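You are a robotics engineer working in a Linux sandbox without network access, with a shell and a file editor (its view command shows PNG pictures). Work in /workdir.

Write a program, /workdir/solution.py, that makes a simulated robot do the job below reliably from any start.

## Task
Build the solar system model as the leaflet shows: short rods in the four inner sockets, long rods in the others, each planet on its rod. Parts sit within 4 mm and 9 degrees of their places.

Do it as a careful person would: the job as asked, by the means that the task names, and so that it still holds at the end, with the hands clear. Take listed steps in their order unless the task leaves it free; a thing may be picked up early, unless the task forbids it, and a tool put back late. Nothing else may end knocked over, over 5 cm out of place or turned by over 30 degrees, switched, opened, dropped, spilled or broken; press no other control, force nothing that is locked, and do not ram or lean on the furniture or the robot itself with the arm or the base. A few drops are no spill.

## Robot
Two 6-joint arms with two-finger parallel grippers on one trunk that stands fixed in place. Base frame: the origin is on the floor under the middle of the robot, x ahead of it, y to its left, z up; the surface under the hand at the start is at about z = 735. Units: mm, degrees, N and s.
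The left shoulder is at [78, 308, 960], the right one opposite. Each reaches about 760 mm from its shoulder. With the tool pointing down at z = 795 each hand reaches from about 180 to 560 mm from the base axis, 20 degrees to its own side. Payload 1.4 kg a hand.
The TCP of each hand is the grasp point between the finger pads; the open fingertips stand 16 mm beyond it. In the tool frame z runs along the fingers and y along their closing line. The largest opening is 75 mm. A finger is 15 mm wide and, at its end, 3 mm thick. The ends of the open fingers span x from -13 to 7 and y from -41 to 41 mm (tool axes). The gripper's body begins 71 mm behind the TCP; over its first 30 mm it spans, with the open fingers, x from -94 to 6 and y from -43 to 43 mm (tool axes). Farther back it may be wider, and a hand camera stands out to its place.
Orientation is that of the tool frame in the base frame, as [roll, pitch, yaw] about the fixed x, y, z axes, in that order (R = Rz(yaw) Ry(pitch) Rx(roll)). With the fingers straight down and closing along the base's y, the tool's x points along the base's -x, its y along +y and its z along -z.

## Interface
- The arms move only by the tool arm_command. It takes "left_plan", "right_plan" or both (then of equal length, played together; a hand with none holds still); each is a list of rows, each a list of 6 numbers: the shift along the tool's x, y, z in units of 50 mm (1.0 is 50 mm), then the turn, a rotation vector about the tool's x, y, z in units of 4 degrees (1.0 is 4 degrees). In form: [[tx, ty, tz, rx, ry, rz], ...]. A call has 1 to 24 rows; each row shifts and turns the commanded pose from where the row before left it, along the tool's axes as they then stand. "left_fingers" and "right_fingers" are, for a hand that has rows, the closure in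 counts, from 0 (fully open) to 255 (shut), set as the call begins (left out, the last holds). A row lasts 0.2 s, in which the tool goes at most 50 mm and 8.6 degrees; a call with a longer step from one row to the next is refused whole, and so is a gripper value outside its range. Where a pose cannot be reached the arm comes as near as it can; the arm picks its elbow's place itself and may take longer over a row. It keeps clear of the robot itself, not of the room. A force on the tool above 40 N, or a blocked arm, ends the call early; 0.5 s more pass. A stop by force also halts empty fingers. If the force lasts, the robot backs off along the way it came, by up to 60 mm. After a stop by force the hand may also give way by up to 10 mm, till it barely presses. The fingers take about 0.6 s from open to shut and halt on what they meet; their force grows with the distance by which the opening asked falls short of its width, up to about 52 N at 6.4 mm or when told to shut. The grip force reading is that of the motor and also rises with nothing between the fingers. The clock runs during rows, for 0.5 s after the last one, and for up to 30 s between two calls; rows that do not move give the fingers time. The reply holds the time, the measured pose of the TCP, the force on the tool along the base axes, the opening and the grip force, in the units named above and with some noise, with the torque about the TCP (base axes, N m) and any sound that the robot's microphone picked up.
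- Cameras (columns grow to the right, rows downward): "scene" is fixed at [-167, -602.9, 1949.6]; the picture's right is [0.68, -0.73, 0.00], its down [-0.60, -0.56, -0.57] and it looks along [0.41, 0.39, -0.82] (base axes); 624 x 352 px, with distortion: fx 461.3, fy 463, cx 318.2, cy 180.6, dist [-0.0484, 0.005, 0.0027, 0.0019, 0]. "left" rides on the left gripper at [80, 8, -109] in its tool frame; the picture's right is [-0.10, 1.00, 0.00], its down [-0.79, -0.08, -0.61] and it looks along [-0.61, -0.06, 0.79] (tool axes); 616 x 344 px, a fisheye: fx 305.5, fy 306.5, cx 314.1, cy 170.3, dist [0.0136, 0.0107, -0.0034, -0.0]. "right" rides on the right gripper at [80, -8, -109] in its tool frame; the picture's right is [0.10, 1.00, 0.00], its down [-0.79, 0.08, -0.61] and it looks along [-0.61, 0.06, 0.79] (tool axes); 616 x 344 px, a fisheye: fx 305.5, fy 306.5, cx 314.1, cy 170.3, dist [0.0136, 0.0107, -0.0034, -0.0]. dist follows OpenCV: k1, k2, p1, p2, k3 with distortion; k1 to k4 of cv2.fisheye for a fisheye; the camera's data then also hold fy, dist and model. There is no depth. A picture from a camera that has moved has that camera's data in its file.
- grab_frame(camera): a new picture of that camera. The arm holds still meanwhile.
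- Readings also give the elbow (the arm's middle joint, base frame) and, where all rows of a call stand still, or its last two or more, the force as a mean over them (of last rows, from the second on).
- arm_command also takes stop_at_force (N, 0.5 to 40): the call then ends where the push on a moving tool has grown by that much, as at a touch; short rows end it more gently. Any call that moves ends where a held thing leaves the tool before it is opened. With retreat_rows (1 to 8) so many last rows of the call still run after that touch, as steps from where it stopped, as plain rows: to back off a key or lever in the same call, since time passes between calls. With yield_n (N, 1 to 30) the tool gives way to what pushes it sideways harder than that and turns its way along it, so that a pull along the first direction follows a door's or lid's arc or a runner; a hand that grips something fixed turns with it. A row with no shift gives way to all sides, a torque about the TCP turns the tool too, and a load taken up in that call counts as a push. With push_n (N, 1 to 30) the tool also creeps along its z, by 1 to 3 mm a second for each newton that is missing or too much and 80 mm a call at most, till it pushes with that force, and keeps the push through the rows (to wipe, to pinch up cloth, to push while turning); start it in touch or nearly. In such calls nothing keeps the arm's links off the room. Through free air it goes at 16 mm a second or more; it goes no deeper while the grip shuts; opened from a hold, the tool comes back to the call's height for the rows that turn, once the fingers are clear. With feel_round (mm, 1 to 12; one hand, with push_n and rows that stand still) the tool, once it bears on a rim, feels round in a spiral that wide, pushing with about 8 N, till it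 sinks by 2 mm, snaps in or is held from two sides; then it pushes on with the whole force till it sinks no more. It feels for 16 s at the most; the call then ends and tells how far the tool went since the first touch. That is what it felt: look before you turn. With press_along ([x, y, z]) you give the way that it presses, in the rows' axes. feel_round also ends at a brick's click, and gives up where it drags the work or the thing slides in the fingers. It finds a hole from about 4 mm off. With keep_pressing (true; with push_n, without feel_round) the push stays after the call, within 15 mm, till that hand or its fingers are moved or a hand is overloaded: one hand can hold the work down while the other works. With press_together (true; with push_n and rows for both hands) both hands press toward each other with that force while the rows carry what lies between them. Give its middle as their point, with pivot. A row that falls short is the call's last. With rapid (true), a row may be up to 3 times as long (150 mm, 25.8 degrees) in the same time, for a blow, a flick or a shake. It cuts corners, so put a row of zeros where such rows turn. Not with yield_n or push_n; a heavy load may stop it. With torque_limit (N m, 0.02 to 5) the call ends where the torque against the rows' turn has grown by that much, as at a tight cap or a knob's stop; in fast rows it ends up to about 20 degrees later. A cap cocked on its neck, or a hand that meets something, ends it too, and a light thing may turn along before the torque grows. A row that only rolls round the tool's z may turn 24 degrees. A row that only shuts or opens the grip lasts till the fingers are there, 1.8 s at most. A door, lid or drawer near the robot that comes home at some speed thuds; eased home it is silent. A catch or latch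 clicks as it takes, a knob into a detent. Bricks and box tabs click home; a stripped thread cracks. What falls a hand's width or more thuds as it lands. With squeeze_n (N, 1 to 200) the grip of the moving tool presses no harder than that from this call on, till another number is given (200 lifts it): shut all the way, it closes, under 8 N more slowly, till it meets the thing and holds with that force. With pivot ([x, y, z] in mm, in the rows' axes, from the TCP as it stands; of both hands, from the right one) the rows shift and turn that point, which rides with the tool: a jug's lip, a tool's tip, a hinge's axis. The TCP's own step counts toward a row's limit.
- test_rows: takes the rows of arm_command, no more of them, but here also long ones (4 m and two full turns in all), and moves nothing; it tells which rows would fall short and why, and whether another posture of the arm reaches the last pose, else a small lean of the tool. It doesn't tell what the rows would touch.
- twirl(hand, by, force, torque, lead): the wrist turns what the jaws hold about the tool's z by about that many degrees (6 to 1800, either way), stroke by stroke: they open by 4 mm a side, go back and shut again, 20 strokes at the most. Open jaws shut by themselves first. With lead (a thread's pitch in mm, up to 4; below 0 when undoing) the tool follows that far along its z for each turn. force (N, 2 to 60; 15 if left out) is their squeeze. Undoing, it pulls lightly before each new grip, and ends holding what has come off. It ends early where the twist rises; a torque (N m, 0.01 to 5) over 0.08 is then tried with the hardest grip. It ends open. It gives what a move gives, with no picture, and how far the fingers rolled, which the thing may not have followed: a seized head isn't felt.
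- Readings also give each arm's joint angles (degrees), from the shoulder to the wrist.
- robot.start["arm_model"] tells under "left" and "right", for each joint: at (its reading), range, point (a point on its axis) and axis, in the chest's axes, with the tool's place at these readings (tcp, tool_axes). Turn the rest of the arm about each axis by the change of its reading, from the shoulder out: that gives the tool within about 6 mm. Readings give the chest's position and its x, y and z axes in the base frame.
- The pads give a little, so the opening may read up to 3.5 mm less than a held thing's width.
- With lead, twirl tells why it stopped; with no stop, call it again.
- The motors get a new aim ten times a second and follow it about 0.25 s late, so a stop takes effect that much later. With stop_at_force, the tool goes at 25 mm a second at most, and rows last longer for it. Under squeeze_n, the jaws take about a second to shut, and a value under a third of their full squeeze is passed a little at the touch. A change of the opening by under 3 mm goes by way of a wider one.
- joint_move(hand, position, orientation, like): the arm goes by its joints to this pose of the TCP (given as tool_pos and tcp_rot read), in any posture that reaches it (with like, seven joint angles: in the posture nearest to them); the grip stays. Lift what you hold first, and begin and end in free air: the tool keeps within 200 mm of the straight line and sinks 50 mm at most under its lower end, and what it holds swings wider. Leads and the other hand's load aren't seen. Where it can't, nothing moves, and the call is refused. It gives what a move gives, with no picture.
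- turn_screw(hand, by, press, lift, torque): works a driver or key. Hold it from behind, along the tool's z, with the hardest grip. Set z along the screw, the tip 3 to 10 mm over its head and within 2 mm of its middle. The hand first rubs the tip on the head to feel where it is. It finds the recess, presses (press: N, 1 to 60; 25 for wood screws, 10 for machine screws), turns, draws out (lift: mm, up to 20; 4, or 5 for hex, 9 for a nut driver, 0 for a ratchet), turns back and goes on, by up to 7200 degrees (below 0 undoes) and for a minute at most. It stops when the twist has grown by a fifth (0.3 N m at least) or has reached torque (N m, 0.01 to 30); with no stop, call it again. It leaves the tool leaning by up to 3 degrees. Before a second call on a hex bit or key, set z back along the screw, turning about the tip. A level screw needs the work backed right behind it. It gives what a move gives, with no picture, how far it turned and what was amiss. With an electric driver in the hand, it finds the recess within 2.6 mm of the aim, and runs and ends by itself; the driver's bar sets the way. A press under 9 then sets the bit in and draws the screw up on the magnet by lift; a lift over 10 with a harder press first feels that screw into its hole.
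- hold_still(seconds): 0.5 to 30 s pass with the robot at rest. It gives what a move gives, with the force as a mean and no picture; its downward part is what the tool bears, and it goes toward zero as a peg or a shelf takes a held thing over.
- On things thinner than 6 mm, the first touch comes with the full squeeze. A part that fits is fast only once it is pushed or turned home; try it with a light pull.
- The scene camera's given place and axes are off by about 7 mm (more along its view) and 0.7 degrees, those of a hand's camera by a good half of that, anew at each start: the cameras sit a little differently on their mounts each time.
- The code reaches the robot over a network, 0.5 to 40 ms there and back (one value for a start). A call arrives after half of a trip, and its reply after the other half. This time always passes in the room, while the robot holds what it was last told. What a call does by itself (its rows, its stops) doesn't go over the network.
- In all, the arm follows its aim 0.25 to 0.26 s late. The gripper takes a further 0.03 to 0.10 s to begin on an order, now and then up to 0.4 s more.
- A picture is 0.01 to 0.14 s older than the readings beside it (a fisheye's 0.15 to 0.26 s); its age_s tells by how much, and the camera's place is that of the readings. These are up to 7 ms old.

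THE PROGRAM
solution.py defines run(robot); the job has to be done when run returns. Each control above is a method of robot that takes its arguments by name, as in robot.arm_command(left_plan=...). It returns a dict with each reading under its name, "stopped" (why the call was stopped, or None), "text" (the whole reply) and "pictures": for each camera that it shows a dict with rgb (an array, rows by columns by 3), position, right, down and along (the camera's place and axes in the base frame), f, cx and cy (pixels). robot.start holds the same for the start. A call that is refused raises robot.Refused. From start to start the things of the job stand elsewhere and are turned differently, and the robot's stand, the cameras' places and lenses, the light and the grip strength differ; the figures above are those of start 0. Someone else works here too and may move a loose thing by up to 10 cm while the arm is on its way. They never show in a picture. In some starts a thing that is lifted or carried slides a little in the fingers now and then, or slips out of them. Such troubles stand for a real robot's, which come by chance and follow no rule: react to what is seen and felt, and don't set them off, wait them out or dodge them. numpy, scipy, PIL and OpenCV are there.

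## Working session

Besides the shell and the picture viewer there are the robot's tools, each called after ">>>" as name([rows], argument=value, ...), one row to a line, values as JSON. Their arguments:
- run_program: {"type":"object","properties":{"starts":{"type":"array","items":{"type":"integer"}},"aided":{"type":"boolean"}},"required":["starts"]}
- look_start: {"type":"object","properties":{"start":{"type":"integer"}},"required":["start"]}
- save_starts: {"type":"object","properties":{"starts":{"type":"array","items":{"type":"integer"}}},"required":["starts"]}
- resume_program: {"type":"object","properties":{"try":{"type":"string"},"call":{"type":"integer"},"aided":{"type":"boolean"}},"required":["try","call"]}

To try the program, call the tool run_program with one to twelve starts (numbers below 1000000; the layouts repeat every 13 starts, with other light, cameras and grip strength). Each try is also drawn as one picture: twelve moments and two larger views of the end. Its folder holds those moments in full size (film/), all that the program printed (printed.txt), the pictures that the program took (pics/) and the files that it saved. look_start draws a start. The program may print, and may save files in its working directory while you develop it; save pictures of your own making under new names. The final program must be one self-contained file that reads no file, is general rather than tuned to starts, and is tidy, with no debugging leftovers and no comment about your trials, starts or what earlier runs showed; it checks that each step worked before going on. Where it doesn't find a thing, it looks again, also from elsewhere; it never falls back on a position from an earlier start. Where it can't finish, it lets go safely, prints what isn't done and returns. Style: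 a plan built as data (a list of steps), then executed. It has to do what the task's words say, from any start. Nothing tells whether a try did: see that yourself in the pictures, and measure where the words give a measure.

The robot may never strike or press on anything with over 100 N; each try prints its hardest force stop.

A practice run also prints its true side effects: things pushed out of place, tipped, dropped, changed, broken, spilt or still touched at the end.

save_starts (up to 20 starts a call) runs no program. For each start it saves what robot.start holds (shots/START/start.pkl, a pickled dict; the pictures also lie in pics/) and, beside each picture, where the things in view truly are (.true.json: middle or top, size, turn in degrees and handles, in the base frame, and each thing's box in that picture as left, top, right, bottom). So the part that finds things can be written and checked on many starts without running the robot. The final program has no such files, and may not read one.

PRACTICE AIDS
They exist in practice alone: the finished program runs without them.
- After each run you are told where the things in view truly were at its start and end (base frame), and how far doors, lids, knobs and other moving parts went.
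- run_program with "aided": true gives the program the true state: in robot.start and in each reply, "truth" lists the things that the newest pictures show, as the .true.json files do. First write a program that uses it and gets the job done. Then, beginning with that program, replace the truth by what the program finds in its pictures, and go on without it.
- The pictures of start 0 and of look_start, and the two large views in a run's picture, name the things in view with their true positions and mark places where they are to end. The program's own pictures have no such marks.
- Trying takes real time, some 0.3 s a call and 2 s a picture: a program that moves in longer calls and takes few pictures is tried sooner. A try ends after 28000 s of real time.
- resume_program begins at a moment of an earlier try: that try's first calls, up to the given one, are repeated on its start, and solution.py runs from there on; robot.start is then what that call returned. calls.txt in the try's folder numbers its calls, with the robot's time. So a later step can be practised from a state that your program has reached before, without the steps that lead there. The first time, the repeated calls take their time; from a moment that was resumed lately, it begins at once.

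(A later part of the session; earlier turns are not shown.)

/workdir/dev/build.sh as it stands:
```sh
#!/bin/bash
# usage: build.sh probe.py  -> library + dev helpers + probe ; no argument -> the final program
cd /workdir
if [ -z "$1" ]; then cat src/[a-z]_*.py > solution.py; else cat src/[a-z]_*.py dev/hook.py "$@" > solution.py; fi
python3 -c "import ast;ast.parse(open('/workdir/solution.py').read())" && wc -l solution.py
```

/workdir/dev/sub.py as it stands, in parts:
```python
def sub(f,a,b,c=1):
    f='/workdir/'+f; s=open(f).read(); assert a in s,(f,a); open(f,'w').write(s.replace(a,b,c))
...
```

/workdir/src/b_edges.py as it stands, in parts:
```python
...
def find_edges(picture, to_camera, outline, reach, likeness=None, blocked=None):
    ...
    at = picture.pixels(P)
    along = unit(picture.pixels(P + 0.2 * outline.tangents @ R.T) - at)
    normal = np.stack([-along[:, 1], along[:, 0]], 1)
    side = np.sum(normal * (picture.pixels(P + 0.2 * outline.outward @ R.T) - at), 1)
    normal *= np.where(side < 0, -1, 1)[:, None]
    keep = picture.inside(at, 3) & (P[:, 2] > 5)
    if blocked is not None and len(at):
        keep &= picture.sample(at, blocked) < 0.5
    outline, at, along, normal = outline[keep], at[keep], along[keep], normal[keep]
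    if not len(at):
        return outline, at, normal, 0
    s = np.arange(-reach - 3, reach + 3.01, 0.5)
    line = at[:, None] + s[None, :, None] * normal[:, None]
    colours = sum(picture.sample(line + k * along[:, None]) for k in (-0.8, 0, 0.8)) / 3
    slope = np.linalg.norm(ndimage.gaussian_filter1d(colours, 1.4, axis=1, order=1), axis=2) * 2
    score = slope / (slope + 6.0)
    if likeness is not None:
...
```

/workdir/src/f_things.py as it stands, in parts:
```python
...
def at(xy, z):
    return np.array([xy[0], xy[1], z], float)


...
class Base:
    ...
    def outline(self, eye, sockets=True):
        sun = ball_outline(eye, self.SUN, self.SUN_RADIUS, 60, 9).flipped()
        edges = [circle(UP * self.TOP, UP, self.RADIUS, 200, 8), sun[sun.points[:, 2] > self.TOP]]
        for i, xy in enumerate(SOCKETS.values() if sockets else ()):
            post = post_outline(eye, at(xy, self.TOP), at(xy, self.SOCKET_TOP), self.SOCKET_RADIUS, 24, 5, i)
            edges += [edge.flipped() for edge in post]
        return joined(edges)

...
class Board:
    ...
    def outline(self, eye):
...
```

```bash
cd /workdir; cat src/m_job.py src/z_main.py
```

```text
# ---------------------------------------------------------------- the job

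VANTAGES = [("right", (330, -350, 960), 80, 0, OPEN), ("right", (400, -330, 970), 0, 10, 0),
            ("right", (420, -170, 1000), 15, 25, 0), ("right", (330, -70, 980), 25, 5, 0),
            ("left", (350, 90, 980), -20, 5, OPEN), ("left", (340, 260, 990), 0, 5, 0),
            ("left", (420, 130, 1010), -10, 25, 0)]
SWEEPS = [(0, 0, 0), (-60, -50, 10), (10, 50, -20)]
SEARCH_ORDER = ("Uranus", "Neptune", "Saturn", "Mars", "Jupiter", "Earth", "Mercury", "Venus")
NEAR = [(0, 0), (0, 0), (-1.3, 0)]
WIDE = [(0, 0), (1.3, 0), (-2.6, 0), (2.6, 0), (0, 1.2), (0, -1.2), (-3.9, 0), (3.9, 0)]


class Job:
    def __init__(self, robot):
        chest = np.array([0.0, 0.0, 960.0])
        self.estimate = Estimate({name: Chain(robot.start["arm_model"][name], chest) for name in HANDS})
        self.world = World(self.estimate)
        self.hands = self.world.hands = {name: Hand(robot, name, self.estimate) for name in HANDS}
        self.rods, self.planets = kit()
        self.world.parts = self.rods + list(self.planets.values())
        self.strayed = set()

    # ---- getting about

    def other(self, hand):
        return next(other for other in self.hands.values() if other is not hand)

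    def travel(self, hand, pose, fingers=None, alone=True):
        """Takes a hand to a pose through free air; the other one makes room first, unless both are needed."""
        if alone and self.other(hand).busy:
            self.park(self.other(hand))
        hand.busy, fingers = True, None if hand.load else fingers
        balls = np.vstack([hand_balls(max(hand.width, fingers or 0))] + ([hand.load.balls()] if hand.load else []))
        for pace in (1.0, 0.5, 0.5):
            route = plan_route(hand, Room(self.world, hand=self.other(hand)), hand.joints_for(pose), balls)
            hand.glide(route, pace, fingers=fingers)
            if norm(gap(hand.pose, pose)[:3]) < 10:
                return
        raise Trouble("the arm does not get there")

    def park(self, hand):
        self.travel(hand, frame(aimed(0, 5), [290, 470 * hand.side, 1020]), alone=False)
        hand.busy = False

    # ---- looking

    def look(self, hand, strict=False):
        """Takes a picture and corrects the estimate by it. When strict, all fixtures must be in their places."""
        view = hand.look()
        for fixture in (BASE, RACK, TRAY):
            if self.estimate.knows(fixture.name) and fixture not in self.strayed:
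                fit = self.world.track(view, fixture)
                if fit.seen > 90 and fit.share < 0.35:
                    self.strayed.add(fixture)
        if strict and self.strayed:
            raise Trouble("something is not where it was")
        return self.world.place(view)

    def examine(self, point):
        """Takes a close look at a point from above."""
        options = {hand: plan_look(self.world, hand, point) for hand in self.hands.values()}
        hand = min(options, key=lambda hand: options[hand][0] + 0.7 * (not hand.busy) + 3 * bool(hand.load))
        if not np.isfinite(options[hand][0]):
            raise Unreachable("there is no way to look at it")
        self.travel(hand, options[hand][1], 0)
        return self.look(hand, strict=True)

    def sweep(self, shift=(0, 0, 0)):
        """Takes pictures of the whole table."""
        views = []
        for name, position, yaw, pitch, fingers in VANTAGES:
            with contextlib.suppress(Unreachable):
                self.travel(self.hands[name], frame(aimed(yaw, pitch), np.add(position, shift)), fingers)
                views.append(self.look(self.hands[name]))
        return views

    def locate(self, fixture, views):
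        """Finds a fixture anew, in these pictures or else in further ones."""
        for shift in [None] + SWEEPS[1:]:
            views = views if shift is None else self.sweep(shift)
            if self.world.locate(fixture, views):
                self.strayed.discard(fixture)
                return
            self.strayed.add(fixture)
        raise Trouble(f"the {fixture.name} is not to be found")

    def survey(self):
        """Calibrates the cameras and finds everything on the table."""
        views = self.sweep()
        for hand in self.hands.values():
            hand.calibrate([view for view in views if view.hand == hand.name])
        for fixture in (BASE, TRAY, RACK, LEAFLET):
            self.locate(fixture, views)
        views = [self.world.place(view) for view in views]
        ends = sorted((HOLDERS[:4], HOLDERS[4:]), key=lambda end: sum(tallness(self.world, views, seat) for seat in end))
        for rod, holder in zip(self.rods, ends[0] + ends[1]):
            rod.settle(self.world, holder)
        for name in SEARCH_ORDER:
            for pose in search_planet(self.world, views, self.planets[name])[:1]:
                self.lay(self.planets[name], pose)

    # ---- keeping track of the planets

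    def lay(self, planet, pose):
        """Enters a planet as lying about here: on a peg, the tray, the base or the table."""
        middle, axis = pose[:3, 3].copy(), pose[:3, 2] if angle(pose[:3, 2], UP) > 12 else UP
        for peg in PEGS:
            if norm((peg.middle(self.world, planet) - middle)[:2]) < 12:
                return planet.settle(self.world, peg)
        floor = floor_under(self.world, middle[None])[0]
        middle[2] = (floor if np.isfinite(floor) else TABLE) + planet.height(angle(axis, UP))
        planet.put(self.world, TRAY.name if floor == TABLE + TRAY.TOP else "table", middle, axis)

    def confirm(self, planet):
        """Takes a close look at a planet's place. Returns the picture; a planet that is not there is lost."""
        view = self.examine(planet.where(self.world)[0])
        for mm in (6, 3):
            pose, match = check_part(self.world, view, planet, mm)
            if match is not None and match < 0.45:
                planet.lose()
                break
            self.lay(planet, pose)
        return view

    def find_planet(self, planet, views=()):
        """Looks for a planet, in these pictures first and then from all round."""
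        for shift in [None] + SWEEPS:
            views = views if shift is None else self.sweep(shift)
            for pose in search_planet(self.world, views, planet)[:3] if views else ():
                self.lay(planet, pose)
                with contextlib.suppress(Unreachable):
                    self.confirm(planet)
                    if planet.bearer:
                        return
                planet.lose()
        raise Trouble(f"{planet.name} is not to be found")

    def make_sure_of(self, planet):
        """Checks where a planet and its loose neighbours lie now."""
        if not planet.bearer:
            return self.find_planet(planet)
        point = planet.where(self.world)[0]
        view, gone = self.confirm(planet), []
        for other in self.planets.values():
            if other is not planet and self.loose(other) and norm(other.where(self.world)[0] - point) < 190:
                pose, match = check_part(self.world, view, other, 4)
                if match is not None and match < 0.3:
                    other.lose()
                    gone.append(other)
                elif match is not None and match > 0.6:
                    self.lay(other, pose)
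        if not planet.bearer:
            self.find_planet(planet, [view])
        for other in gone:
            with contextlib.suppress(Trouble):
                self.find_planet(other, [view])

    @staticmethod
    def loose(planet):
        return planet.bearer in ("table", TRAY.name)

    # ---- taking a part and knowing how it is held

    def check_load(self, hand):
        if hand.load and hand.width < 3:
            hand.load.lose()
            hand.load = None
            raise Trouble("the part has left the fingers")

    def pick(self, grasp):
        hand, part = grasp.hand, grasp.part
        if hand is None:
            raise Unreachable("there is no way to take it")
        self.travel(hand, shifted(grasp.pose(self.world), -STANDOFF * grasp.R[:, 2]), grasp.opening)
        view = self.look(hand, strict=True)
        if isinstance(part, Planet):
            pose, match = check_part(self.world, view, part, 5)
            if match is not None and match < 0.35:
                raise Trouble(f"{part.name} is not where it was")
            if not part.seat or norm(gap(pose, part.pose(self.world))[:3]) > 3.5:
                part.put(self.world, part.bearer, pose[:3, 3], pose[:3, 2])
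        doubt = 0.8 if part.seat else 2.5
        hand.line(grasp.pose(self.world))
        hand.grip(0)
        if abs(hand.width + 1.3 - part.width) > 4.5:
            hand.grip(grasp.opening)
            hand.line(shifted(hand.pose, -STANDOFF * hand.pose[:3, 2]))
            part.lose()
            raise Trouble(f"the fingers did not close on the {part.name}")
        self.look(hand)
        part.put(self.world, hand.name, *part.where(self.world))
        part.middle[1] = 0
        part.axis = unit(part.axis * [1, not part.level_grip, 1])
        hand.load, upright = part, hand.pose[2, :3]
        hand.line(shifted(hand.pose, UP * (part.depth + 14)), 0.15)
        self.watch(hand, (doubt, upright))
        return hand

    def watch(self, hand, fresh=None):
        """Looks at what the hand holds and at what lies beyond it, and follows a part that has slid or turned.

        For a part just taken, fresh gives the doubt of its level place and the tool's axis that was upright.
        """
        self.check_load(hand)
        part, view = hand.load, self.look(hand, strict=not fresh)
        tool = hand.pose
        doubt, upright = fresh or (0.6, tool[2, :3])
        upright = unit(upright * [1, 0, 1])
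        axes = tool[:3, :3] @ np.column_stack([np.cross([0, 1, 0], upright), [0, 1, 0], upright])
        pose = part.pose(self.world)
        if isinstance(part, Planet):
            spread = spread_of((doubt, 0.15, 0.9 if fresh else 2.0), (0.1, part.sway, 0.1), axes)
        else:
            spread = pivoted(spread_of((0.4, 0.15, 1.5), (0.2, 3.0, 0.1), axes), pose[:3, 3] - carry(tool, Rod.CONTACT))
        fit = fit_part(self.world, view, part, pose, 3 * spread)
        if fit.share > 0.6 and fit.match > 0.4:
            seen = agreed([fit], pose, spread, 0.2, pose[:3, 3] - view.pose[:3, 3])
            foot = -UP * part.drop
            if fresh and isinstance(part, Planet) or norm(carry(seen, foot) - carry(pose, foot)) > 0.9:
                part.put(self.world, hand.name, seen[:3, 3], seen[:3, 2])

    def inspect(self, hand):
        """Shows the held planet to the other hand's camera to find its hole. Returns how far it was from its guess."""
        planet, other = hand.load, self.other(hand)
        R, stage = aimed(-45 * other.side, 60), np.array([300.0, 60.0 * other.side, 1070.0])
        mount = self.estimate.mount[other.name]
        post = frame(R, stage - R @ carry(mount, 270 * unit([0, -0.2, 1])))
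        sights = []
        for way in (-90, -35, 50):
            R = turns_about(turn([0, 1, 0], way) @ UP, unit(carry(post, mount[:3, 3]) - stage))
            p = stage - R @ planet.middle
            pose = cheapest(R, p, awkwardness(hand, Room(self.world), R, p, hand.width, margin=0.3), "show it")
            self.travel(hand, pose, alone=not sights)
            if not sights:
                sights.append(sight_of(self.world, self.look(hand), planet, 1.5))
                self.travel(other, post, 0, alone=False)
            self.check_load(hand)
            sights.append(sight_of(self.world, self.look(other), planet, 7.0))
        self.park(other)
        guess, planet.axis = planet.axis, find_hole(planet, sights, hand.width)
        return angle(guess, planet.axis)

    # ---- putting a part somewhere

    def release(self, hand):
        part = hand.load
        hand.grip(opening_for(part))
        part.put(self.world, "table", *part.where(self.world))
        hand.load = None
        hand.line(shifted(hand.pose, -STANDOFF * hand.pose[:3, 2]))

    def set_down(self, hand, taker):
        """Sets the held planet down at a free place, as upright as the hold allows."""
        planet, pose = hand.load, plan_rest(self.world, hand, taker)
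        self.travel(hand, shifted(pose, UP * 25))
        self.watch(hand)
        hand.stroke(shifted(pose, UP * 5), 0.6)
        hand.press(pose[2, 3] - 3)
        self.release(hand)
        self.lay(planet, planet.pose(self.world))

    def seat(self, hand, seat, offsets):
        """Lowers the load into a seat, aiming off by each of these offsets in turn. Returns whether it went home."""
        part, world = hand.load, self.world
        R = plan_hold(world, hand, seat.middle(world, part))[:3, :3]
        aside = unit(R[:, 1] * [1, 1, 0])
        ahead = np.cross(aside, UP)
        hover = part.depth + (28 if isinstance(part, Rod) else 18)

        def pose(offset):
            upright = swing(R @ part.axis, UP) @ R
            return frame(upright, seat.middle(world, part) + offset - upright @ part.middle)

        def miss():
            middle, axis = part.where(world)
            return middle - axis * part.drop - (seat.middle(world, part) - UP * part.drop)

        self.travel(hand, pose(UP * hover))
        strokes = 0
        for forward, sideways in offsets:
            self.watch(hand)
            offset = (forward - R[:, 2] @ ahead) * ahead + sideways * aside
            for count in range(6):
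                strokes += 1
                hand.stroke(pose(offset + UP * (part.depth + (3 if strokes > 1 else 5))), max(1 / strokes, 0.35))
                self.look(hand, strict=True)
                if norm((miss() - offset)[:2]) < 0.6 + 0.1 * count:
                    break
            height = hand.press(hand.pose[2, 3] - miss()[2], part.depth - 4)
            self.check_load(hand)
            if abs(height) < 3.5:
                self.release(hand)
                part.settle(world, seat)
                match = check_part(world, self.look(hand), part, 1.5)[1]
                if match is not None and match < 0.3:
                    part.lose()
                    raise Trouble(f"the {part.name} did not stay")
                return True
            hand.line(shifted(hand.pose, UP * (hover - height)), 0.15, trust=0)
        return False

    # ---- the steps

    def occupant(self, seat):
        return next((part for part in self.world.parts if part.seat is seat), None)

    def stand_rod(self, name, kind):
        seat = ROD_SEATS[name]
        hand = next((hand for hand in self.hands.values() if hand.load), None) or self.fetch_rod(seat, kind)
        if not self.seat(hand, seat, NEAR + WIDE[1:]):
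            raise Trouble("the rod does not go into its socket")

    def fetch_rod(self, seat, kind):
        """Takes a rod for a socket; one that is awkward to bring there changes hands in a free holder first."""
        rods = [rod for rod in self.rods if rod.name == kind and rod.bearer and rod.seat not in ROD_SEATS.values()]
        if not rods:
            raise Trouble("no rod is left")
        axes, later = seating_costs(self.world, rods[0], seat.middle(self.world, rods[0]))
        grasp = best_grasp(self.world, rods, axes, later)
        if grasp.cost > 1.8:
            relay = plan_relay(self.world, rods, [free for free in HOLDERS if not self.occupant(free)], axes, later)
            if relay[0].cost + 1.2 < grasp.cost:
                if not self.seat(self.pick(relay[0]), relay[1], NEAR + WIDE[1:]):
                    raise Trouble("the rod does not go into the holder")
                grasp = best_grasp(self.world, rods, axes, later)
        return self.pick(grasp)

    def mount_planet(self, name, kind):
        planet, rod = self.planets[kind], self.occupant(ROD_SEATS[name])
        if rod is None:
            raise Trouble("its rod is not there")
        seat = Seat(BASE, SOCKETS[name], rod.seat.point[2] + rod.length - planet.depth)
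        axes, later = seating_costs(self.world, planet, seat.middle(self.world, planet))
        taker = min(later, key=lambda hand: later[hand].min())
        for moves in range(7):
            self.make_sure_of(planet)
            upright = angle(planet.where(self.world)[1], UP) < 12
            grasp = best_grasp(self.world, [planet], axes, later) if upright else Grasp()
            least = later[taker].min() + (1.2 if moves == 0 else 4.0)
            shift = plan_shift(self.world, planet, taker) if grasp.cost > least + 0.4 else Grasp()
            if shift.cost + least < grasp.cost:
                hand = self.pick(shift)
                if not upright:
                    self.inspect(hand)
            else:
                hand = self.pick(grasp)
                if self.seat(hand, seat, NEAR) or self.inspect(hand) < 9 and self.seat(hand, seat, WIDE):
                    return
            self.set_down(hand, taker)
        raise Trouble("it does not go on its rod")

    def recover(self):
        """Gets clear after a trouble, and finds out what has changed."""
        for hand in self.hands.values():
            if hand.load:
                hand.grip(0)
                with contextlib.suppress(Trouble):
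                    self.check_load(hand)
                    hand.line(shifted(hand.pose, UP * 25), 0.15)
        if self.strayed:
            views = self.sweep()
            for fixture in list(self.strayed):
                self.locate(fixture, views)
        for hand in self.hands.values():
            if isinstance(hand.load, Planet):
                self.set_down(hand, hand)

    def let_go(self):
        """Puts away whatever the hands still hold."""
        for hand in self.hands.values():
            for holder in [free for free in HOLDERS if not self.occupant(free)]:
                with contextlib.suppress(Trouble):
                    if isinstance(hand.load, Rod):
                        self.seat(hand, holder, NEAR)
                    elif hand.load:
                        self.set_down(hand, hand)

    def holds(self, step):
        """Whether what a step is to bring about is so, as far as is known."""
        if step.action == "stand_rod":
            return self.occupant(ROD_SEATS[step.socket]) is not None
        return self.planets[step.part].bearer == BASE.name

    def attempt(self, step):
        """Does a step, and tries again after a trouble."""
        for tries in range(5):
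            try:
                if tries or self.strayed:
                    self.recover()
                if not self.holds(step):
                    getattr(self, step.action)(step.socket, step.part)
                return
            except Trouble as trouble:
                print(f"{step}: {trouble}")
        self.let_go()

    def review(self):
        """Looks at the model from two sides, and forgets the planets that are not on their rods after all."""
        views = []
        for hand in self.hands.values():
            with contextlib.suppress(Unreachable):
                cost, pose = plan_look(self.world, hand, carry(self.world.axes(BASE.name), UP * 80))
                self.travel(hand, pose, 0)
                views.append(self.look(hand))
        for planet in self.planets.values():
            if planet.bearer == BASE.name:
                matches = [check_part(self.world, view, planet, 2.5)[1] for view in views]
                if max([match for match in matches if match is not None], default=1) < 0.3:
                    planet.lose()


# ---------------------------------------------------------------- the plan

class Step(collections.namedtuple("Step", "action socket part")):
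    def __str__(self):
        if self.action == "stand_rod":
            return f"a {self.part} in the socket of {self.socket}"
        return f"{self.part} on its rod"


INNER, OUTER = ("Mercury", "Venus", "Earth", "Mars"), ("Jupiter", "Saturn", "Uranus", "Neptune")
PLAN = ([Step("stand_rod", name, "short rod") for name in INNER] + [Step("mount_planet", name, name) for name in INNER]
        + [Step("stand_rod", name, "long rod") for name in OUTER] + [Step("mount_planet", name, name) for name in OUTER])


def run(robot):
    job = Job(robot)
    try:
        job.survey()
        for _ in range(2):
            for step in PLAN:
                job.attempt(step)
            job.review()
            if all(map(job.holds, PLAN)):
                break
    except Trouble as trouble:
        print(f"Stopped: {trouble}")
    job.let_go()
    for hand in job.hands.values():
        with contextlib.suppress(Trouble):
            job.park(hand)
    undone = [str(step) for step in PLAN if not job.holds(step)]
    print("Not done: " + "; ".join(undone) if undone else "The model is built.")
```

```bash
cd /workdir; cat dev/hook.py dev/spy.py dev/p12.py dev/lib.py dev/off.py dev/ov.py dev/ex.sh dev/sub.py dev/lay.py
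```

```text
import pickle, time, traceback, sys
np.set_printoptions(precision=2,suppress=True,linewidth=200)
_out=open('out.txt','w')
def log(*a):
    _out.write(' '.join(str(x) for x in a)+'\n'); _out.flush()

TN={'small grey':'Mercury','cream':'Venus','blue and green':'Earth','red':'Mars','striped orange':'Jupiter','ringed yellow':'Saturn','teal':'Uranus','dark blue':'Neptune'}
class Spy:
    """dev: counts calls, logs pictures' meta data"""
    def __init__(s,robot):
        s.robot=robot; s.start=robot.start; s.Refused=robot.Refused; s.n=0; s.t=0; s.truth=[]; s.pics=[]; s.job=None; s.depth=0; s.cpu=time.process_time(); s.moves=[]; s.tracks=[]; s.sights=[]
        s.cmd={h:frame(from_euler(s.start[h+'_tcp_rot']),s.start[h+'_tool_pos']) for h in HANDS}
    def __getattr__(s,name):
        def call(**k):
            r=getattr(s.robot,name)(**k); s.n+=1; s.t=r.get('time',s.t)
            if name=='grab_frame': s.truth=r.get('truth') or []; s.data={a:b for a,b in r['pictures'][k['camera']].items() if a!='rgb'}
            if r.get('stopped'): log('   !!',s.n,r['stopped'][:130])
            for l in r.get('text','').splitlines():
                if not l.startswith(('left','right','chest','time','stopped','truth','stops so')) and name=='arm_command' and l.strip(): log('   ..',s.n,l[:200])
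            for h in HANDS:
                if h+'_plan' in k:
                    path=[]
                    for row in k[h+'_plan']: s.cmd[h]=s.cmd[h]@frame(rot(np.array(row[3:])*4*DEGREE),np.array(row[:3])*50); path.append(s.cmd[h])
                    read=frame(from_euler(r[h+'_tcp_rot']),r[h+'_tool_pos']); c=s.job.hands[h].chain
                    s.moves.append((s.n,h,np.float32([c.solve(T) for T in path]),c.solve(read),sys._getframe(2).f_code.co_name,bool(r.get('stopped'))))
                    if r.get('stopped'): s.cmd[h]=read
            return r
        return call
SPY=None
def say(*a): log(f'{SPY.n:4d} {SPY.t:6.0f}'+' '*SPY.depth,*a)
def after(cls,name,post=None,pre=None):
    f=getattr(cls,name) if not isinstance(cls,dict) else cls[name]
    def g(*a,**k):
        if pre: pre(*a,**k)
        SPY.depth+=1
        try: r=f(*a,**k)
        except Trouble as e:
            if not hasattr(e,'said'): e.said=1; say('TROUBLE in',name,str(e)[:100])
            raise
        finally: SPY.depth-=1
        if post: post(r,*a,**k)
        return r
    if isinstance(cls,dict): cls[name]=g
    else: setattr(cls,name,g)
def true_of(part,W):
    n=[t for t in SPY.truth if TN.get(t['name'].replace(' planet',''),t['name'])==part.name]
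    if not n or not part.bearer: return ''
    t=min(n,key=lambda t:norm(t['centre']-part.where(W)[0])); return f"true {t['centre']} tilt {t['tilt']}"
def note_view(v,tag):
    W=SPY.job.world; h=W.hands[v.hand]; v.n=SPY.n
    SPY.pics.append(dict(n=SPY.n,tag=tag,hand=v.hand,data=SPY.data,width=v.width,pose=v.pose,mount=W.estimate.mount[v.hand],balance=h.balance,truth=SPY.truth,tools={k:x.pose for k,x in W.hands.items()},widths={k:x.width for k,x in W.hands.items()},
        fixtures={f.name:T for f,T in W.fixtures()},parts=[(p.name,p.bearer,*p.where(W),bool(p.seat)) for p in W.parts if p.bearer]))
def tip_miss(job,h):
    p=h.load
    if not p: return ''
    m,a=p.where(job.world); t=m-a*p.drop; B=job.world.axes('base')
    P=[carry(B,at(SOCKETS[n],18+(0 if isinstance(p,Rod) else (60 if n in('Mercury','Venus','Earth','Mars') else 95)-p.depth))) for n in SOCKETS]+[carry(job.world.axes('rack'),s.point) for s in HOLDERS]
    d=min((t-x for x in P),key=lambda d:norm(d[:2]))
    side=unit(h.pose[:3,1]*[1,1,0]); return np.array([d@np.cross(side,UP),d@side,d[2]]).round(1) if norm(d[:2])<12 else ''
def spy_on(robot):
    global SPY
    SPY=Spy(robot); G=globals()
    def pressed(r,h,*a): say(f'press ended {r:.1f} miss',tip_miss(SPY.job,h),'steps',np.round(SPY.low,1).tolist(),'F',h.force)
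    def start_press(h,*a): SPY.low=[]; say('press from',tip_miss(SPY.job,h),f'strokes {SPY.strokes} pitch {angle(h.pose[:3,2],-UP):.0f}'); SPY.strokes=0
    SPY.strokes=0
    after(Job,'__init__',lambda r,j,*a:setattr(SPY,'job',j))
    after(Job,'look',lambda v,j,h,*a,**k:note_view(v,sys._getframe(2).f_code.co_name))
    after(Job,'travel',lambda r,j,h,p,*a,**k:norm(gap(h.pose,p)[:3])>5 and say('travel',h.name,p[:3,3].round(0),'err',gap(h.pose,p)[:3]))
    after(Job,'watch',lambda r,j,h,*a,**k:say('watch',h.load.middle.round(1),h.load.axis,'w',h.width,SPY.fitted,true_of(h.load,j.world)))
    after(Hand,'lower',lambda r,h,mm:SPY.low.append((mm,r)))
    after(Hand,'stroke',lambda r,*a:setattr(SPY,'strokes',SPY.strokes+1))
    after(Hand,'press',pressed,start_press)
    after(Hand,'line',lambda r,h,p,*a,**k:norm(gap(h.pose,p)[:3])>3 and say('line err',gap(h.pose,p)[:3],'F',h.force))
    after(Job,'pick',None,lambda j,g:g.hand and say('PICK',g.part.name,g.hand.name,f'cost {g.cost:.1f} open {g.opening} pitch {angle(g.R[:,2],-UP):.0f}',g.part.where(j.world)[0].round(0),g.part.bearer))
    after(Job,'attempt',None,lambda j,s:j.holds(s) or say('=====',s))
    after(Job,'seat',lambda r,*a:say('SEAT',r))
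    after(Job,'inspect',lambda r,j,h:say(f'INSPECT {r:.0f}',h.load.axis,f'tilt {angle(h.load.where(j.world)[1],UP):.0f}',true_of(h.load,j.world)))
    after(Job,'set_down',None,lambda j,h,t:say('SETDOWN',h.load.name))
    after(Job,'release',None,lambda j,h:SPY.depth and h.load.name in j.planets and say('release at',h.load.where(j.world)[0].round(0),f'tilt {angle(h.load.where(j.world)[1],UP):.0f}'))
    for n in ('find_planet','locate','recover','review','let_go','sweep','find_rod'):
        if hasattr(Job,n): after(Job,n,None,lambda j,*a,n=n:say(n.upper(),getattr(a[0],'name','') if a else ''))
    after(Job,'survey',lambda r,j:say('SURVEYED',{n:p.where(j.world)[0].round(0).tolist() if p.bearer else None for n,p in j.planets.items()}))
    after(G,'fit_part',lambda f,W,v,p,T,*a,**k:setattr(SPY,'fitted',f'fit {f.hits}/{f.seen} m{f.match:.2f} '+str((W.axes(p.bearer)[:3,:3].T@(carry(f.pose,-UP*p.drop)-carry(T,-UP*p.drop))).round(1)) if p.bearer else ''))
    after(G,'check_part',lambda r,W,v,p,mm:(mm!=4 or (r[1] or 1)<.5) and say('check',p.name,mm,r[1] and round(r[1],2),'moved',(r[0][:3,3]-p.where(W)[0]).round(1),f'tilt {angle(r[0][:3,2],UP):.0f}',true_of(p,W) if mm!=1.5 else ''))
    after(World,'track',lambda f,W,v,x,*a,**k:SPY.tracks.append((SPY.n,x.name,f.seen,f.hits)))
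    after(G,'find_hole',lambda r,p,S,*a:SPY.sights.append((p.name,p.axis,[(v.n,T) for v,T in S],a,r)))
    return SPY
def spy_end():
    j=SPY.job; say('END cpu',round(time.process_time()-SPY.cpu),'undone',[str(s) for s in PLAN if not j.holds(s)]); pickle.dump(dict(pics=SPY.pics,moves=SPY.moves,tracks=SPY.tracks,sights=SPY.sights),open('log.pkl','wb'))
_run=run
def run(robot):
    robot=spy_on(robot)
    try: (dev_run if 'dev_run' in globals() else _run)(robot)
    except Exception: log(traceback.format_exc())
    spy_end()
def dev_run(robot):
    job=Job(robot); job.survey()
    for n in ('Earth','Mercury','Jupiter','Saturn','Venus','Mars','Uranus','Neptune'):
        say('=====',n); p=job.planets[n]
        try:
            job.make_sure_of(p); h=job.pick(plan_shift(job.world,p,job.hands['right'])); job.inspect(h); job.set_down(h,h)
        except Trouble:
            try: job.recover()
            except Trouble: pass
import glob,pickle,sys,os
_g=globals()
for f in sorted(glob.glob('/workdir/src/[a-y]_*.py')):
    exec(compile(open(f).read(),f,'exec'),_g)
np.set_printoptions(precision=2,suppress=True,linewidth=170)
def load(p): return pickle.load(open(p,'rb'))
def show(pic,pts,s=2,gain=1.3,cols=((0,255,0),(0,0,255),(255,0,255),(255,255,0))):
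    im=cv2.resize(np.clip(pic.rgb[...,::-1]*gain,0,255).astype('uint8'),None,fx=s,fy=s,interpolation=cv2.INTER_CUBIC)
    for P,c in zip(pts,cols):
        for p in np.asarray(P).reshape(-1,2):
            if np.all(np.abs(p)<5000): cv2.circle(im,tuple(int(round(v)) for v in ((p+0.5)*s-0.5)*16),16,c,-1,cv2.LINE_AA,4)
    return im
def grid(ims,cols,out='/workdir/v/a.png'):
    ims=list(ims)
    while len(ims)%cols: ims.append(ims[0]*0)
    cv2.imwrite(out,np.vstack([np.hstack(ims[i:i+cols]) for i in range(0,len(ims),cols)]))
def plot(series,w=300,h=220,title='',lim=None):
    im=np.full((h,w,3),255,'uint8'); A=np.concatenate([np.column_stack(s[:2]) for s in series]); lo,hi=A.min(0),A.max(0)
    if lim is not None: lo,hi=np.array(lim[0],float),np.array(lim[1],float)
    f=lambda p:tuple(int(v) for v in ((p[0]-lo[0])/(hi[0]-lo[0]+1e-9)*(w-20)+10,h-10-(p[1]-lo[1])/(hi[1]-lo[1]+1e-9)*(h-30)))
    cv2.line(im,f((lo[0],0)),f((hi[0],0)),(200,200,200));cv2.line(im,f((0,lo[1])),f((0,hi[1])),(200,200,200))
    for s,c in zip(series,((0,0,255),(255,0,0),(0,160,0),(0,0,0),(255,0,255),(0,160,255))):
        for p in zip(*s[:2]): cv2.circle(im,f(p),2,c,-1)
    cv2.putText(im,f'{title} x{lo[0]:.1f}..{hi[0]:.1f} y{lo[1]:.1f}..{hi[1]:.1f}',(4,12),0,.4,(0,0,0)); cv2.rectangle(im,(0,0),(w-1,h-1),(0,0,0)); return im
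SURVEYS=sorted(glob.glob('/workdir/runs/00[78]_start*/log.pkl'),key=lambda f:int(f.split('start')[1].split('/')[0])%13)
def readpose(r,h): return frame(from_euler(r[h+'_tcp_rot']),r[h+'_tool_pos'])
TN={'small grey':'Mercury','cream':'Venus','blue and green':'Earth','red':'Mars','striped orange':'Jupiter','ringed yellow':'Saturn','teal':'Uranus','dark blue':'Neptune'}
def tname(t): return TN.get(t['name'].replace(' planet',''),t['name'])
from lib import *
class Fake: pass
def entries(run): return load(f'/workdir/runs/{run}/log.pkl')['pics']
import functools
@functools.lru_cache(None)
def picfiles(run):
    fs=sorted((f for f in glob.glob(f"/workdir/runs/{run}/pics/*.png") if not os.path.basename(f).startswith('000')),key=lambda x:int(os.path.basename(x).split('_')[0]))
    ns=[int(l.split()[0]) for l in open(f"/workdir/runs/{run}/calls.txt") if 'grab' in l]
    return dict(zip(ns,fs))
def picture(run,e): return cv2.imread(picfiles(run)[e['n']])[...,::-1].copy()
def view_of(run,e):
    h=Fake(); h.name=e['hand']; h.width=e['width']; h.given_mount=e['mount']; h.balance=e['balance']; h.estimate=Fake(); h.estimate.mount={e['hand']:e['mount']}
    v=View(dict(e['data'],rgb=picture(run,e)),h); v.pose=e['pose']; v.n=e['n']; return v
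class FakeWorld(World):
    def __init__(s,e):
        s.e=e; s.hands={}; s.parts=[]
        for k,T in e['tools'].items(): s.hands[k]=Fake(); s.hands[k].pose=T
        s.planets=kit()[1]
        for n,b,m,a,f in e['parts']:
            p=s.planets[n] if n in s.planets else Rod(n,60. if 'short' in n else 95.); p.put(s,b,m,a); p.seat=f; s.parts.append(p)
    def axes(s,name): return s.hands[name].pose if name in s.hands else np.eye(4) if name=='table' else s.e['fixtures'][name]
    def fixtures(s): return [(f,s.e['fixtures'][f.name]) for f in FIXTURES if f.name in s.e['fixtures']]
    def held(s): return next((p for p in s.parts if p.bearer in HANDS),None)
def crop(v,pts,c,half=60,s=3,gain=1.3,text=''):
    im=show(v,pts,s,gain); x,y=(np.array(c)*s).astype(int); h=half*s
    im=np.pad(im,((h,h),(h,h),(0,0))); x=np.clip(x,0,im.shape[1]-2*h); y=np.clip(y,0,im.shape[0]-2*h); im=im[y:y+2*h,x:x+2*h].copy()
    cv2.putText(im,text,(4,14),0,.45,(0,255,255)); return im
def drawn(v,part,pose): return v.project(carry(pose,part.outline(carry(inv(pose),v.pose[:3,3])).points))
def at_call(run,n): 
    e=[e for e in entries(run) if e['n']==n][0]; return e,view_of(run,e),FakeWorld(e)
from off import *
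def overlay(run,n,s=1.0):
    E=entries(run); e=min(E,key=lambda e:abs(e['n']-n)); v=view_of(run,e); W=FakeWorld(e); A=[];B=[];C=[]
    for f,T in W.fixtures(): A.append(drawn(v,f,T)[carry(inv(v.pose)@T,f.outline(carry(inv(T),v.pose[:3,3])).points)[:,2]>5])
    for p in W.parts:
        m,a=p.where(W)
        if carry(inv(v.pose),m)[2]>5: (B if p.bearer in HANDS else C).append(drawn(v,p,frame(basis(a),m))[::2])
    z=np.zeros((0,2)); im=show(v,[np.vstack(A),np.vstack(B+[z]),np.vstack(C+[z])],2,1.5); im=cv2.resize(im,None,fx=s/2,fy=s/2,interpolation=cv2.INTER_AREA)
    cv2.putText(im,f"{run[-2:]} {e['n']} {e['tag']}",(4,14),0,.5,(0,255,255)); return im
if __name__=='__main__':
    a=sys.argv[2:]; grid([overlay(f'{sys.argv[1]}_start{x.split(":")[0]}',int(x.split(":")[1]),1.2 if len(a)<=4 else .85) for x in a],2 if len(a)<=4 else 3)
#!/bin/bash
# ex.sh run from to [grep -v pattern]
awk -v a=$2 -v b=$3 '{n=$1; if(n==".."||n=="!!") n=$2; if(n>=a&&n<=b) print}' /workdir/runs/$1/out.txt | sed 's/  */ /g;s/\[ /[/g;s/ \]/]/g' | grep -vE "${4:-zzzz}" | cut -c1-170
def sub(f,a,b,c=1):
    f='/workdir/'+f; s=open(f).read(); assert a in s,(f,a); open(f,'w').write(s.replace(a,b,c))
def between(f,a,b,new):
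    f='/workdir/'+f; s=open(f).read(); i=s.index(a); j=s.index(b,i+1) if b else len(s); open(f,'w').write(s[:i]+new+s[j:])
from lib import *
class FH:
    def __init__(s,name,E): s.name=name; s.estimate=E; s.chain=E.chains[name]; s.busy=True; s.load=None; s.side=1 if name=='left' else -1; s.pose=np.eye(4)
def worlds():
    for f,E,P in load('layouts.pkl'):
        W=World(E); rods,planets=kit(); W.parts=rods+list(planets.values()); W.hands={h:FH(h,E) for h in HANDS}
        for rod,xy in zip(rods,RACK.places): rod.put(W,'rack',carry(W.axes('rack'),at(xy,8+rod.drop)),UP)
        for n,(m,a) in P.items():
            p=planets[n]; a=a if angle(a,UP)>12 else UP; m=m.copy(); m[2]=floor_under(W,m[None])[0]+p.height(angle(a,UP)); p.put(W,'table',m,a)
        yield int(f.split('start')[1].split('/')[0])%13,W,rods,planets
def place(W,part,n): return carry(W.axes('base'),at(SOCKETS[n],18+part.drop+(0 if isinstance(part,Rod) else (60 if n in list(SOCKETS)[:4] else 95)-11)))
def lean(g): 
    a=g.R.T@g.part.axis if g.part.bearer=='table' else g.R.T@UP
    return math.degrees(math.atan2(-a[0],-a[2]))
```

```bash
cd /workdir; python3 - <<'E'
import sys; sys.path.insert(0,'dev')
from sub import *
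sub('src/b_edges.py',"outline, at, along, normal = outline[keep], at[keep], along[keep], normal[keep]","outline, at, along, normal, side = outline[keep], at[keep], along[keep], normal[keep], side[keep]")
E
dev/build.sh dev/spy.py dev/p12.py
```

```text
2236 solution.py
```

>>> run_program(starts=[40,42,46,51], aided=true)

```text
start 40: the program ran to its end; ended at 539 s after 239 calls; force stops 0; side effects: none; picture: runs/018_start40/film.png
truly, at the start (base frame, mm): solar system base middle [501.0, 130.0, 766.0], turned -94.0 degrees; short rod middle [422.0, 392.0, 773.0], turned -92.0 degrees; small grey planet middle [364.0, -242.0, 754.0], turned 11.0 degrees; short rod middle [420.0, 332.0, 773.0], turned -92.0 degrees; cream planet middle [678.0, -149.0, 750.0], turned 117.0 degrees; short rod middle [482.0, 390.0, 773.0], turned -92.0 degrees; blue and green planet middle [345.0, -194.0, 758.0], turned -71.0 degrees; short rod middle [480.0, 330.0, 773.0], turned -92.0 degrees; red planet middle [372.0, -45.0, 747.0], turned -19.0 degrees; long rod middle [542.0, 389.0, 790.0], turned -92.0 degrees; striped orange planet middle [572.0, -113.0, 768.0], turned 31.0 degrees; long rod middle [540.0, 329.0, 790.0], turned -92.0 degrees; ringed yellow planet middle [631.0, -284.0, 754.0], turned 77.0 degrees; long rod middle [602.0, 387.0, 790.0], turned -92.0 degrees; teal planet middle [411.0, -180.0, 761.0], turned -112.0 degrees; long rod middle [600.0, 327.0, 790.0], turned -92.0 degrees
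truly, at the end (base frame, mm): solar system base middle [501.0, 130.0, 766.0], turned -94.0 degrees; short rod middle [422.0, 392.0, 773.0], turned -92.0 degrees; small grey planet middle [443.0, -57.0, 746.0], turned -9.0 degrees; cream planet middle [412.0, -25.0, 750.0], turned 138.0 degrees; short rod middle [482.0, 390.0, 773.0], turned -92.0 degrees; blue and green planet middle [340.0, 31.0, 750.0], turned 19.0 degrees; red planet middle [330.0, -58.0, 747.0], turned 6.0 degrees; long rod middle [542.0, 389.0, 790.0], turned -92.0 degrees; striped orange planet middle [483.0, -177.0, 768.0], turned 32.0 degrees; long rod middle [540.0, 329.0, 790.0], turned -92.0 degrees; ringed yellow planet middle [556.0, -175.0, 762.0], turned 106.0 degrees; long rod middle [602.0, 387.0, 790.0], turned -92.0 degrees; teal planet middle [414.0, -166.0, 761.0], turned -122.0 degrees; long rod middle [600.0, 327.0, 790.0], turned -92.0 degrees; dark blue planet middle [362.0, -16.0, 752.0], turned -100.0 degrees; planet board middle [487.0, -172.0, 747.0], turned -91.0 degrees

start 42: the program ran to its end; ended at 561 s after 239 calls; force stops 0; side effects: none; picture: runs/018_start42/film.png
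truly, at the start (base frame, mm): solar system base middle [474.0, 104.0, 766.0], turned -90.0 degrees; short rod middle [362.0, 400.0, 773.0], turned -91.0 degrees; small grey planet middle [277.0, -1.0, 746.0], turned -135.0 degrees; short rod middle [360.0, 340.0, 773.0], turned -91.0 degrees; cream planet middle [537.0, -300.0, 750.0], turned -107.0 degrees; short rod middle [422.0, 398.0, 773.0], turned -91.0 degrees; blue and green planet middle [280.0, -170.0, 750.0], turned -171.0 degrees; short rod middle [420.0, 338.0, 773.0], turned -91.0 degrees; red planet middle [336.0, -181.0, 756.0], turned -148.0 degrees; long rod middle [482.0, 397.0, 790.0], turned -91.0 degrees; striped orange planet middle [628.0, -228.0, 760.0], turned -164.0 degrees; long rod middle [480.0, 337.0, 790.0], turned -91.0 degrees; ringed yellow planet middle [463.0, -107.0, 763.0], turned 12.0 degrees; long rod middle [542.0, 396.0, 790.0], turned -91.0 degrees; teal planet middle [376.0, -349.0, 753.0], turned 125.0 degrees; long rod middle [540.0, 336.0, 790.0], turned -91.0 degrees
truly, at the end (base frame, mm): solar system base middle [474.0, 104.0, 766.0], turned -90.0 degrees; short rod middle [362.0, 400.0, 773.0], turned -91.0 degrees; small grey planet middle [311.0, 19.0, 746.0], turned -125.0 degrees; short rod middle [360.0, 340.0, 773.0], turned -91.0 degrees; cream planet middle [291.0, -30.0, 750.0], turned -1.0 degrees; short rod middle [422.0, 398.0, 773.0], turned -91.0 degrees; blue and green planet middle [342.0, -51.0, 750.0], turned -50.0 degrees; short rod middle [420.0, 338.0, 773.0], turned -91.0 degrees; red planet middle [362.0, -171.0, 756.0], turned 162.0 degrees; long rod middle [482.0, 397.0, 790.0], turned -91.0 degrees; striped orange planet middle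 [433.0, -171.0, 768.0], turned -112.0 degrees; long rod middle [480.0, 337.0, 790.0], turned -91.0 degrees; ringed yellow planet middle [523.0, -173.0, 762.0], turned 97.0 degrees; long rod middle [542.0, 396.0, 790.0], turned -91.0 degrees; teal planet middle [312.0, 179.0, 753.0], turned -45.0 degrees; long rod middle [540.0, 336.0, 790.0], turned -91.0 degrees

start 46: the program ran to its end; ended at 468 s after 199 calls; force stops 0; side effects: none; picture: runs/018_start46/film.png
truly, at the start (base frame, mm): solar system base middle [411.0, 51.0, 766.0], turned -91.0 degrees; short rod middle [319.0, 359.0, 773.0], turned -96.0 degrees; small grey planet middle [278.0, -353.0, 746.0], turned -32.0 degrees; short rod middle [313.0, 299.0, 773.0], turned -96.0 degrees; cream planet middle [560.0, -236.0, 750.0], turned -106.0 degrees; short rod middle [379.0, 353.0, 773.0], turned -96.0 degrees; blue and green planet middle [219.0, -297.0, 750.0], turned -176.0 degrees; short rod middle [373.0, 293.0, 773.0], turned -96.0 degrees; red planet middle [259.0, -175.0, 756.0], turned -55.0 degrees; long rod middle [438.0, 347.0, 790.0], turned -96.0 degrees; striped orange planet middle [472.0, -156.0, 768.0], turned 47.0 degrees; long rod middle [432.0, 287.0, 790.0], turned -96.0 degrees; ringed yellow planet middle [433.0, -263.0, 770.0], turned -90.0 degrees; long rod middle [498.0, 341.0, 790.0], turned -96.0 degrees; teal planet middle [338.0, -152.0, 761.0], turned -169.0 degrees; long rod middle [492.0, 281.0, 790.0], turned -96.0 degrees
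truly, at the end (base frame, mm): solar system base middle [411.0, 51.0, 766.0], turned -91.0 degrees; small grey planet middle [321.0, -225.0, 754.0], turned 8.0 degrees; cream planet middle [560.0, -236.0, 750.0], turned -106.0 degrees; blue and green planet middle [281.0, -84.0, 750.0], turned -176.0 degrees; red planet middle [259.0, -175.0, 756.0], turned -55.0 degrees; striped orange planet middle [392.0, -215.0, 768.0], turned 7.0 degrees; long rod middle [432.0, 287.0, 790.0], turned -96.0 degrees; ringed yellow planet middle [471.0, -217.0, 762.0], turned 10.0 degrees; long rod middle [498.0, 341.0, 790.0], turned -96.0 degrees; teal planet middle [511.0, -97.0, 753.0], turned -20.0 degrees; long rod middle [492.0, 281.0, 790.0], turned -96.0 degrees; dark blue planet middle [252.0, -36.0, 752.0], turned 10.0 degrees; planet board middle [395.0, -220.0, 747.0], turned -90.0 degrees; rod board middle [405.0, 320.0, 747.0], turned -96.0 degrees

start 51: the program ran to its end; ended at 577 s after 254 calls; force stops 0; side effects: none; picture: runs/018_start51/film.png
truly, at the start (base frame, mm): solar system base middle [416.0, 64.0, 766.0], turned -89.0 degrees; short rod middle [311.0, 332.0, 773.0], turned -94.0 degrees; small grey planet middle [237.0, -80.0, 746.0], turned -82.0 degrees; short rod middle [307.0, 272.0, 773.0], turned -94.0 degrees; cream planet middle [456.0, -254.0, 758.0], turned -179.0 degrees; short rod middle [371.0, 328.0, 773.0], turned -94.0 degrees; blue and green planet middle [246.0, -329.0, 750.0], turned -99.0 degrees; short rod middle [367.0, 268.0, 773.0], turned -94.0 degrees; red planet middle [292.0, -154.0, 756.0], turned -26.0 degrees; long rod middle [431.0, 324.0, 790.0], turned -94.0 degrees;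 striped orange planet middle [576.0, -106.0, 759.0], turned 142.0 degrees; long rod middle [427.0, 264.0, 790.0], turned -94.0 degrees; ringed yellow planet middle [531.0, -297.0, 762.0], turned -135.0 degrees; long rod middle [491.0, 320.0, 790.0], turned -94.0 degrees; teal planet middle [304.0, -248.0, 761.0], turned -169.0 degrees; long rod middle [486.0, 260.0, 790.0], turned -94.0 degrees
truly, at the end (base frame, mm): solar system base middle [416.0, 64.0, 766.0], turned -89.0 degrees; short rod middle [311.0, 332.0, 773.0], turned -94.0 degrees; small grey planet middle [252.0, -88.0, 746.0], turned -92.0 degrees; short rod middle [307.0, 272.0, 773.0], turned -94.0 degrees; cream planet middle [473.0, -218.0, 758.0], turned -170.0 degrees; short rod middle [371.0, 328.0, 773.0], turned -94.0 degrees; blue and green planet middle [252.0, -9.0, 750.0], turned -25.0 degrees; short rod middle [367.0, 268.0, 773.0], turned -94.0 degrees; red planet middle [455.0, -110.0, 748.0], turned 34.0 degrees; long rod middle [431.0, 324.0, 790.0], turned -94.0 degrees; striped orange planet middle [399.0, -216.0, 767.0], turned 141.0 degrees; long rod middle [427.0, 264.0, 790.0], turned -94.0 degrees; ringed yellow planet middle [336.0, -97.0, 754.0], turned -15.0 degrees; long rod middle [491.0, 320.0, 790.0], turned -94.0 degrees; teal planet middle [312.0, -219.0, 761.0], turned -158.0 degrees; long rod middle [486.0, 260.0, 790.0], turned -94.0 degrees
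```

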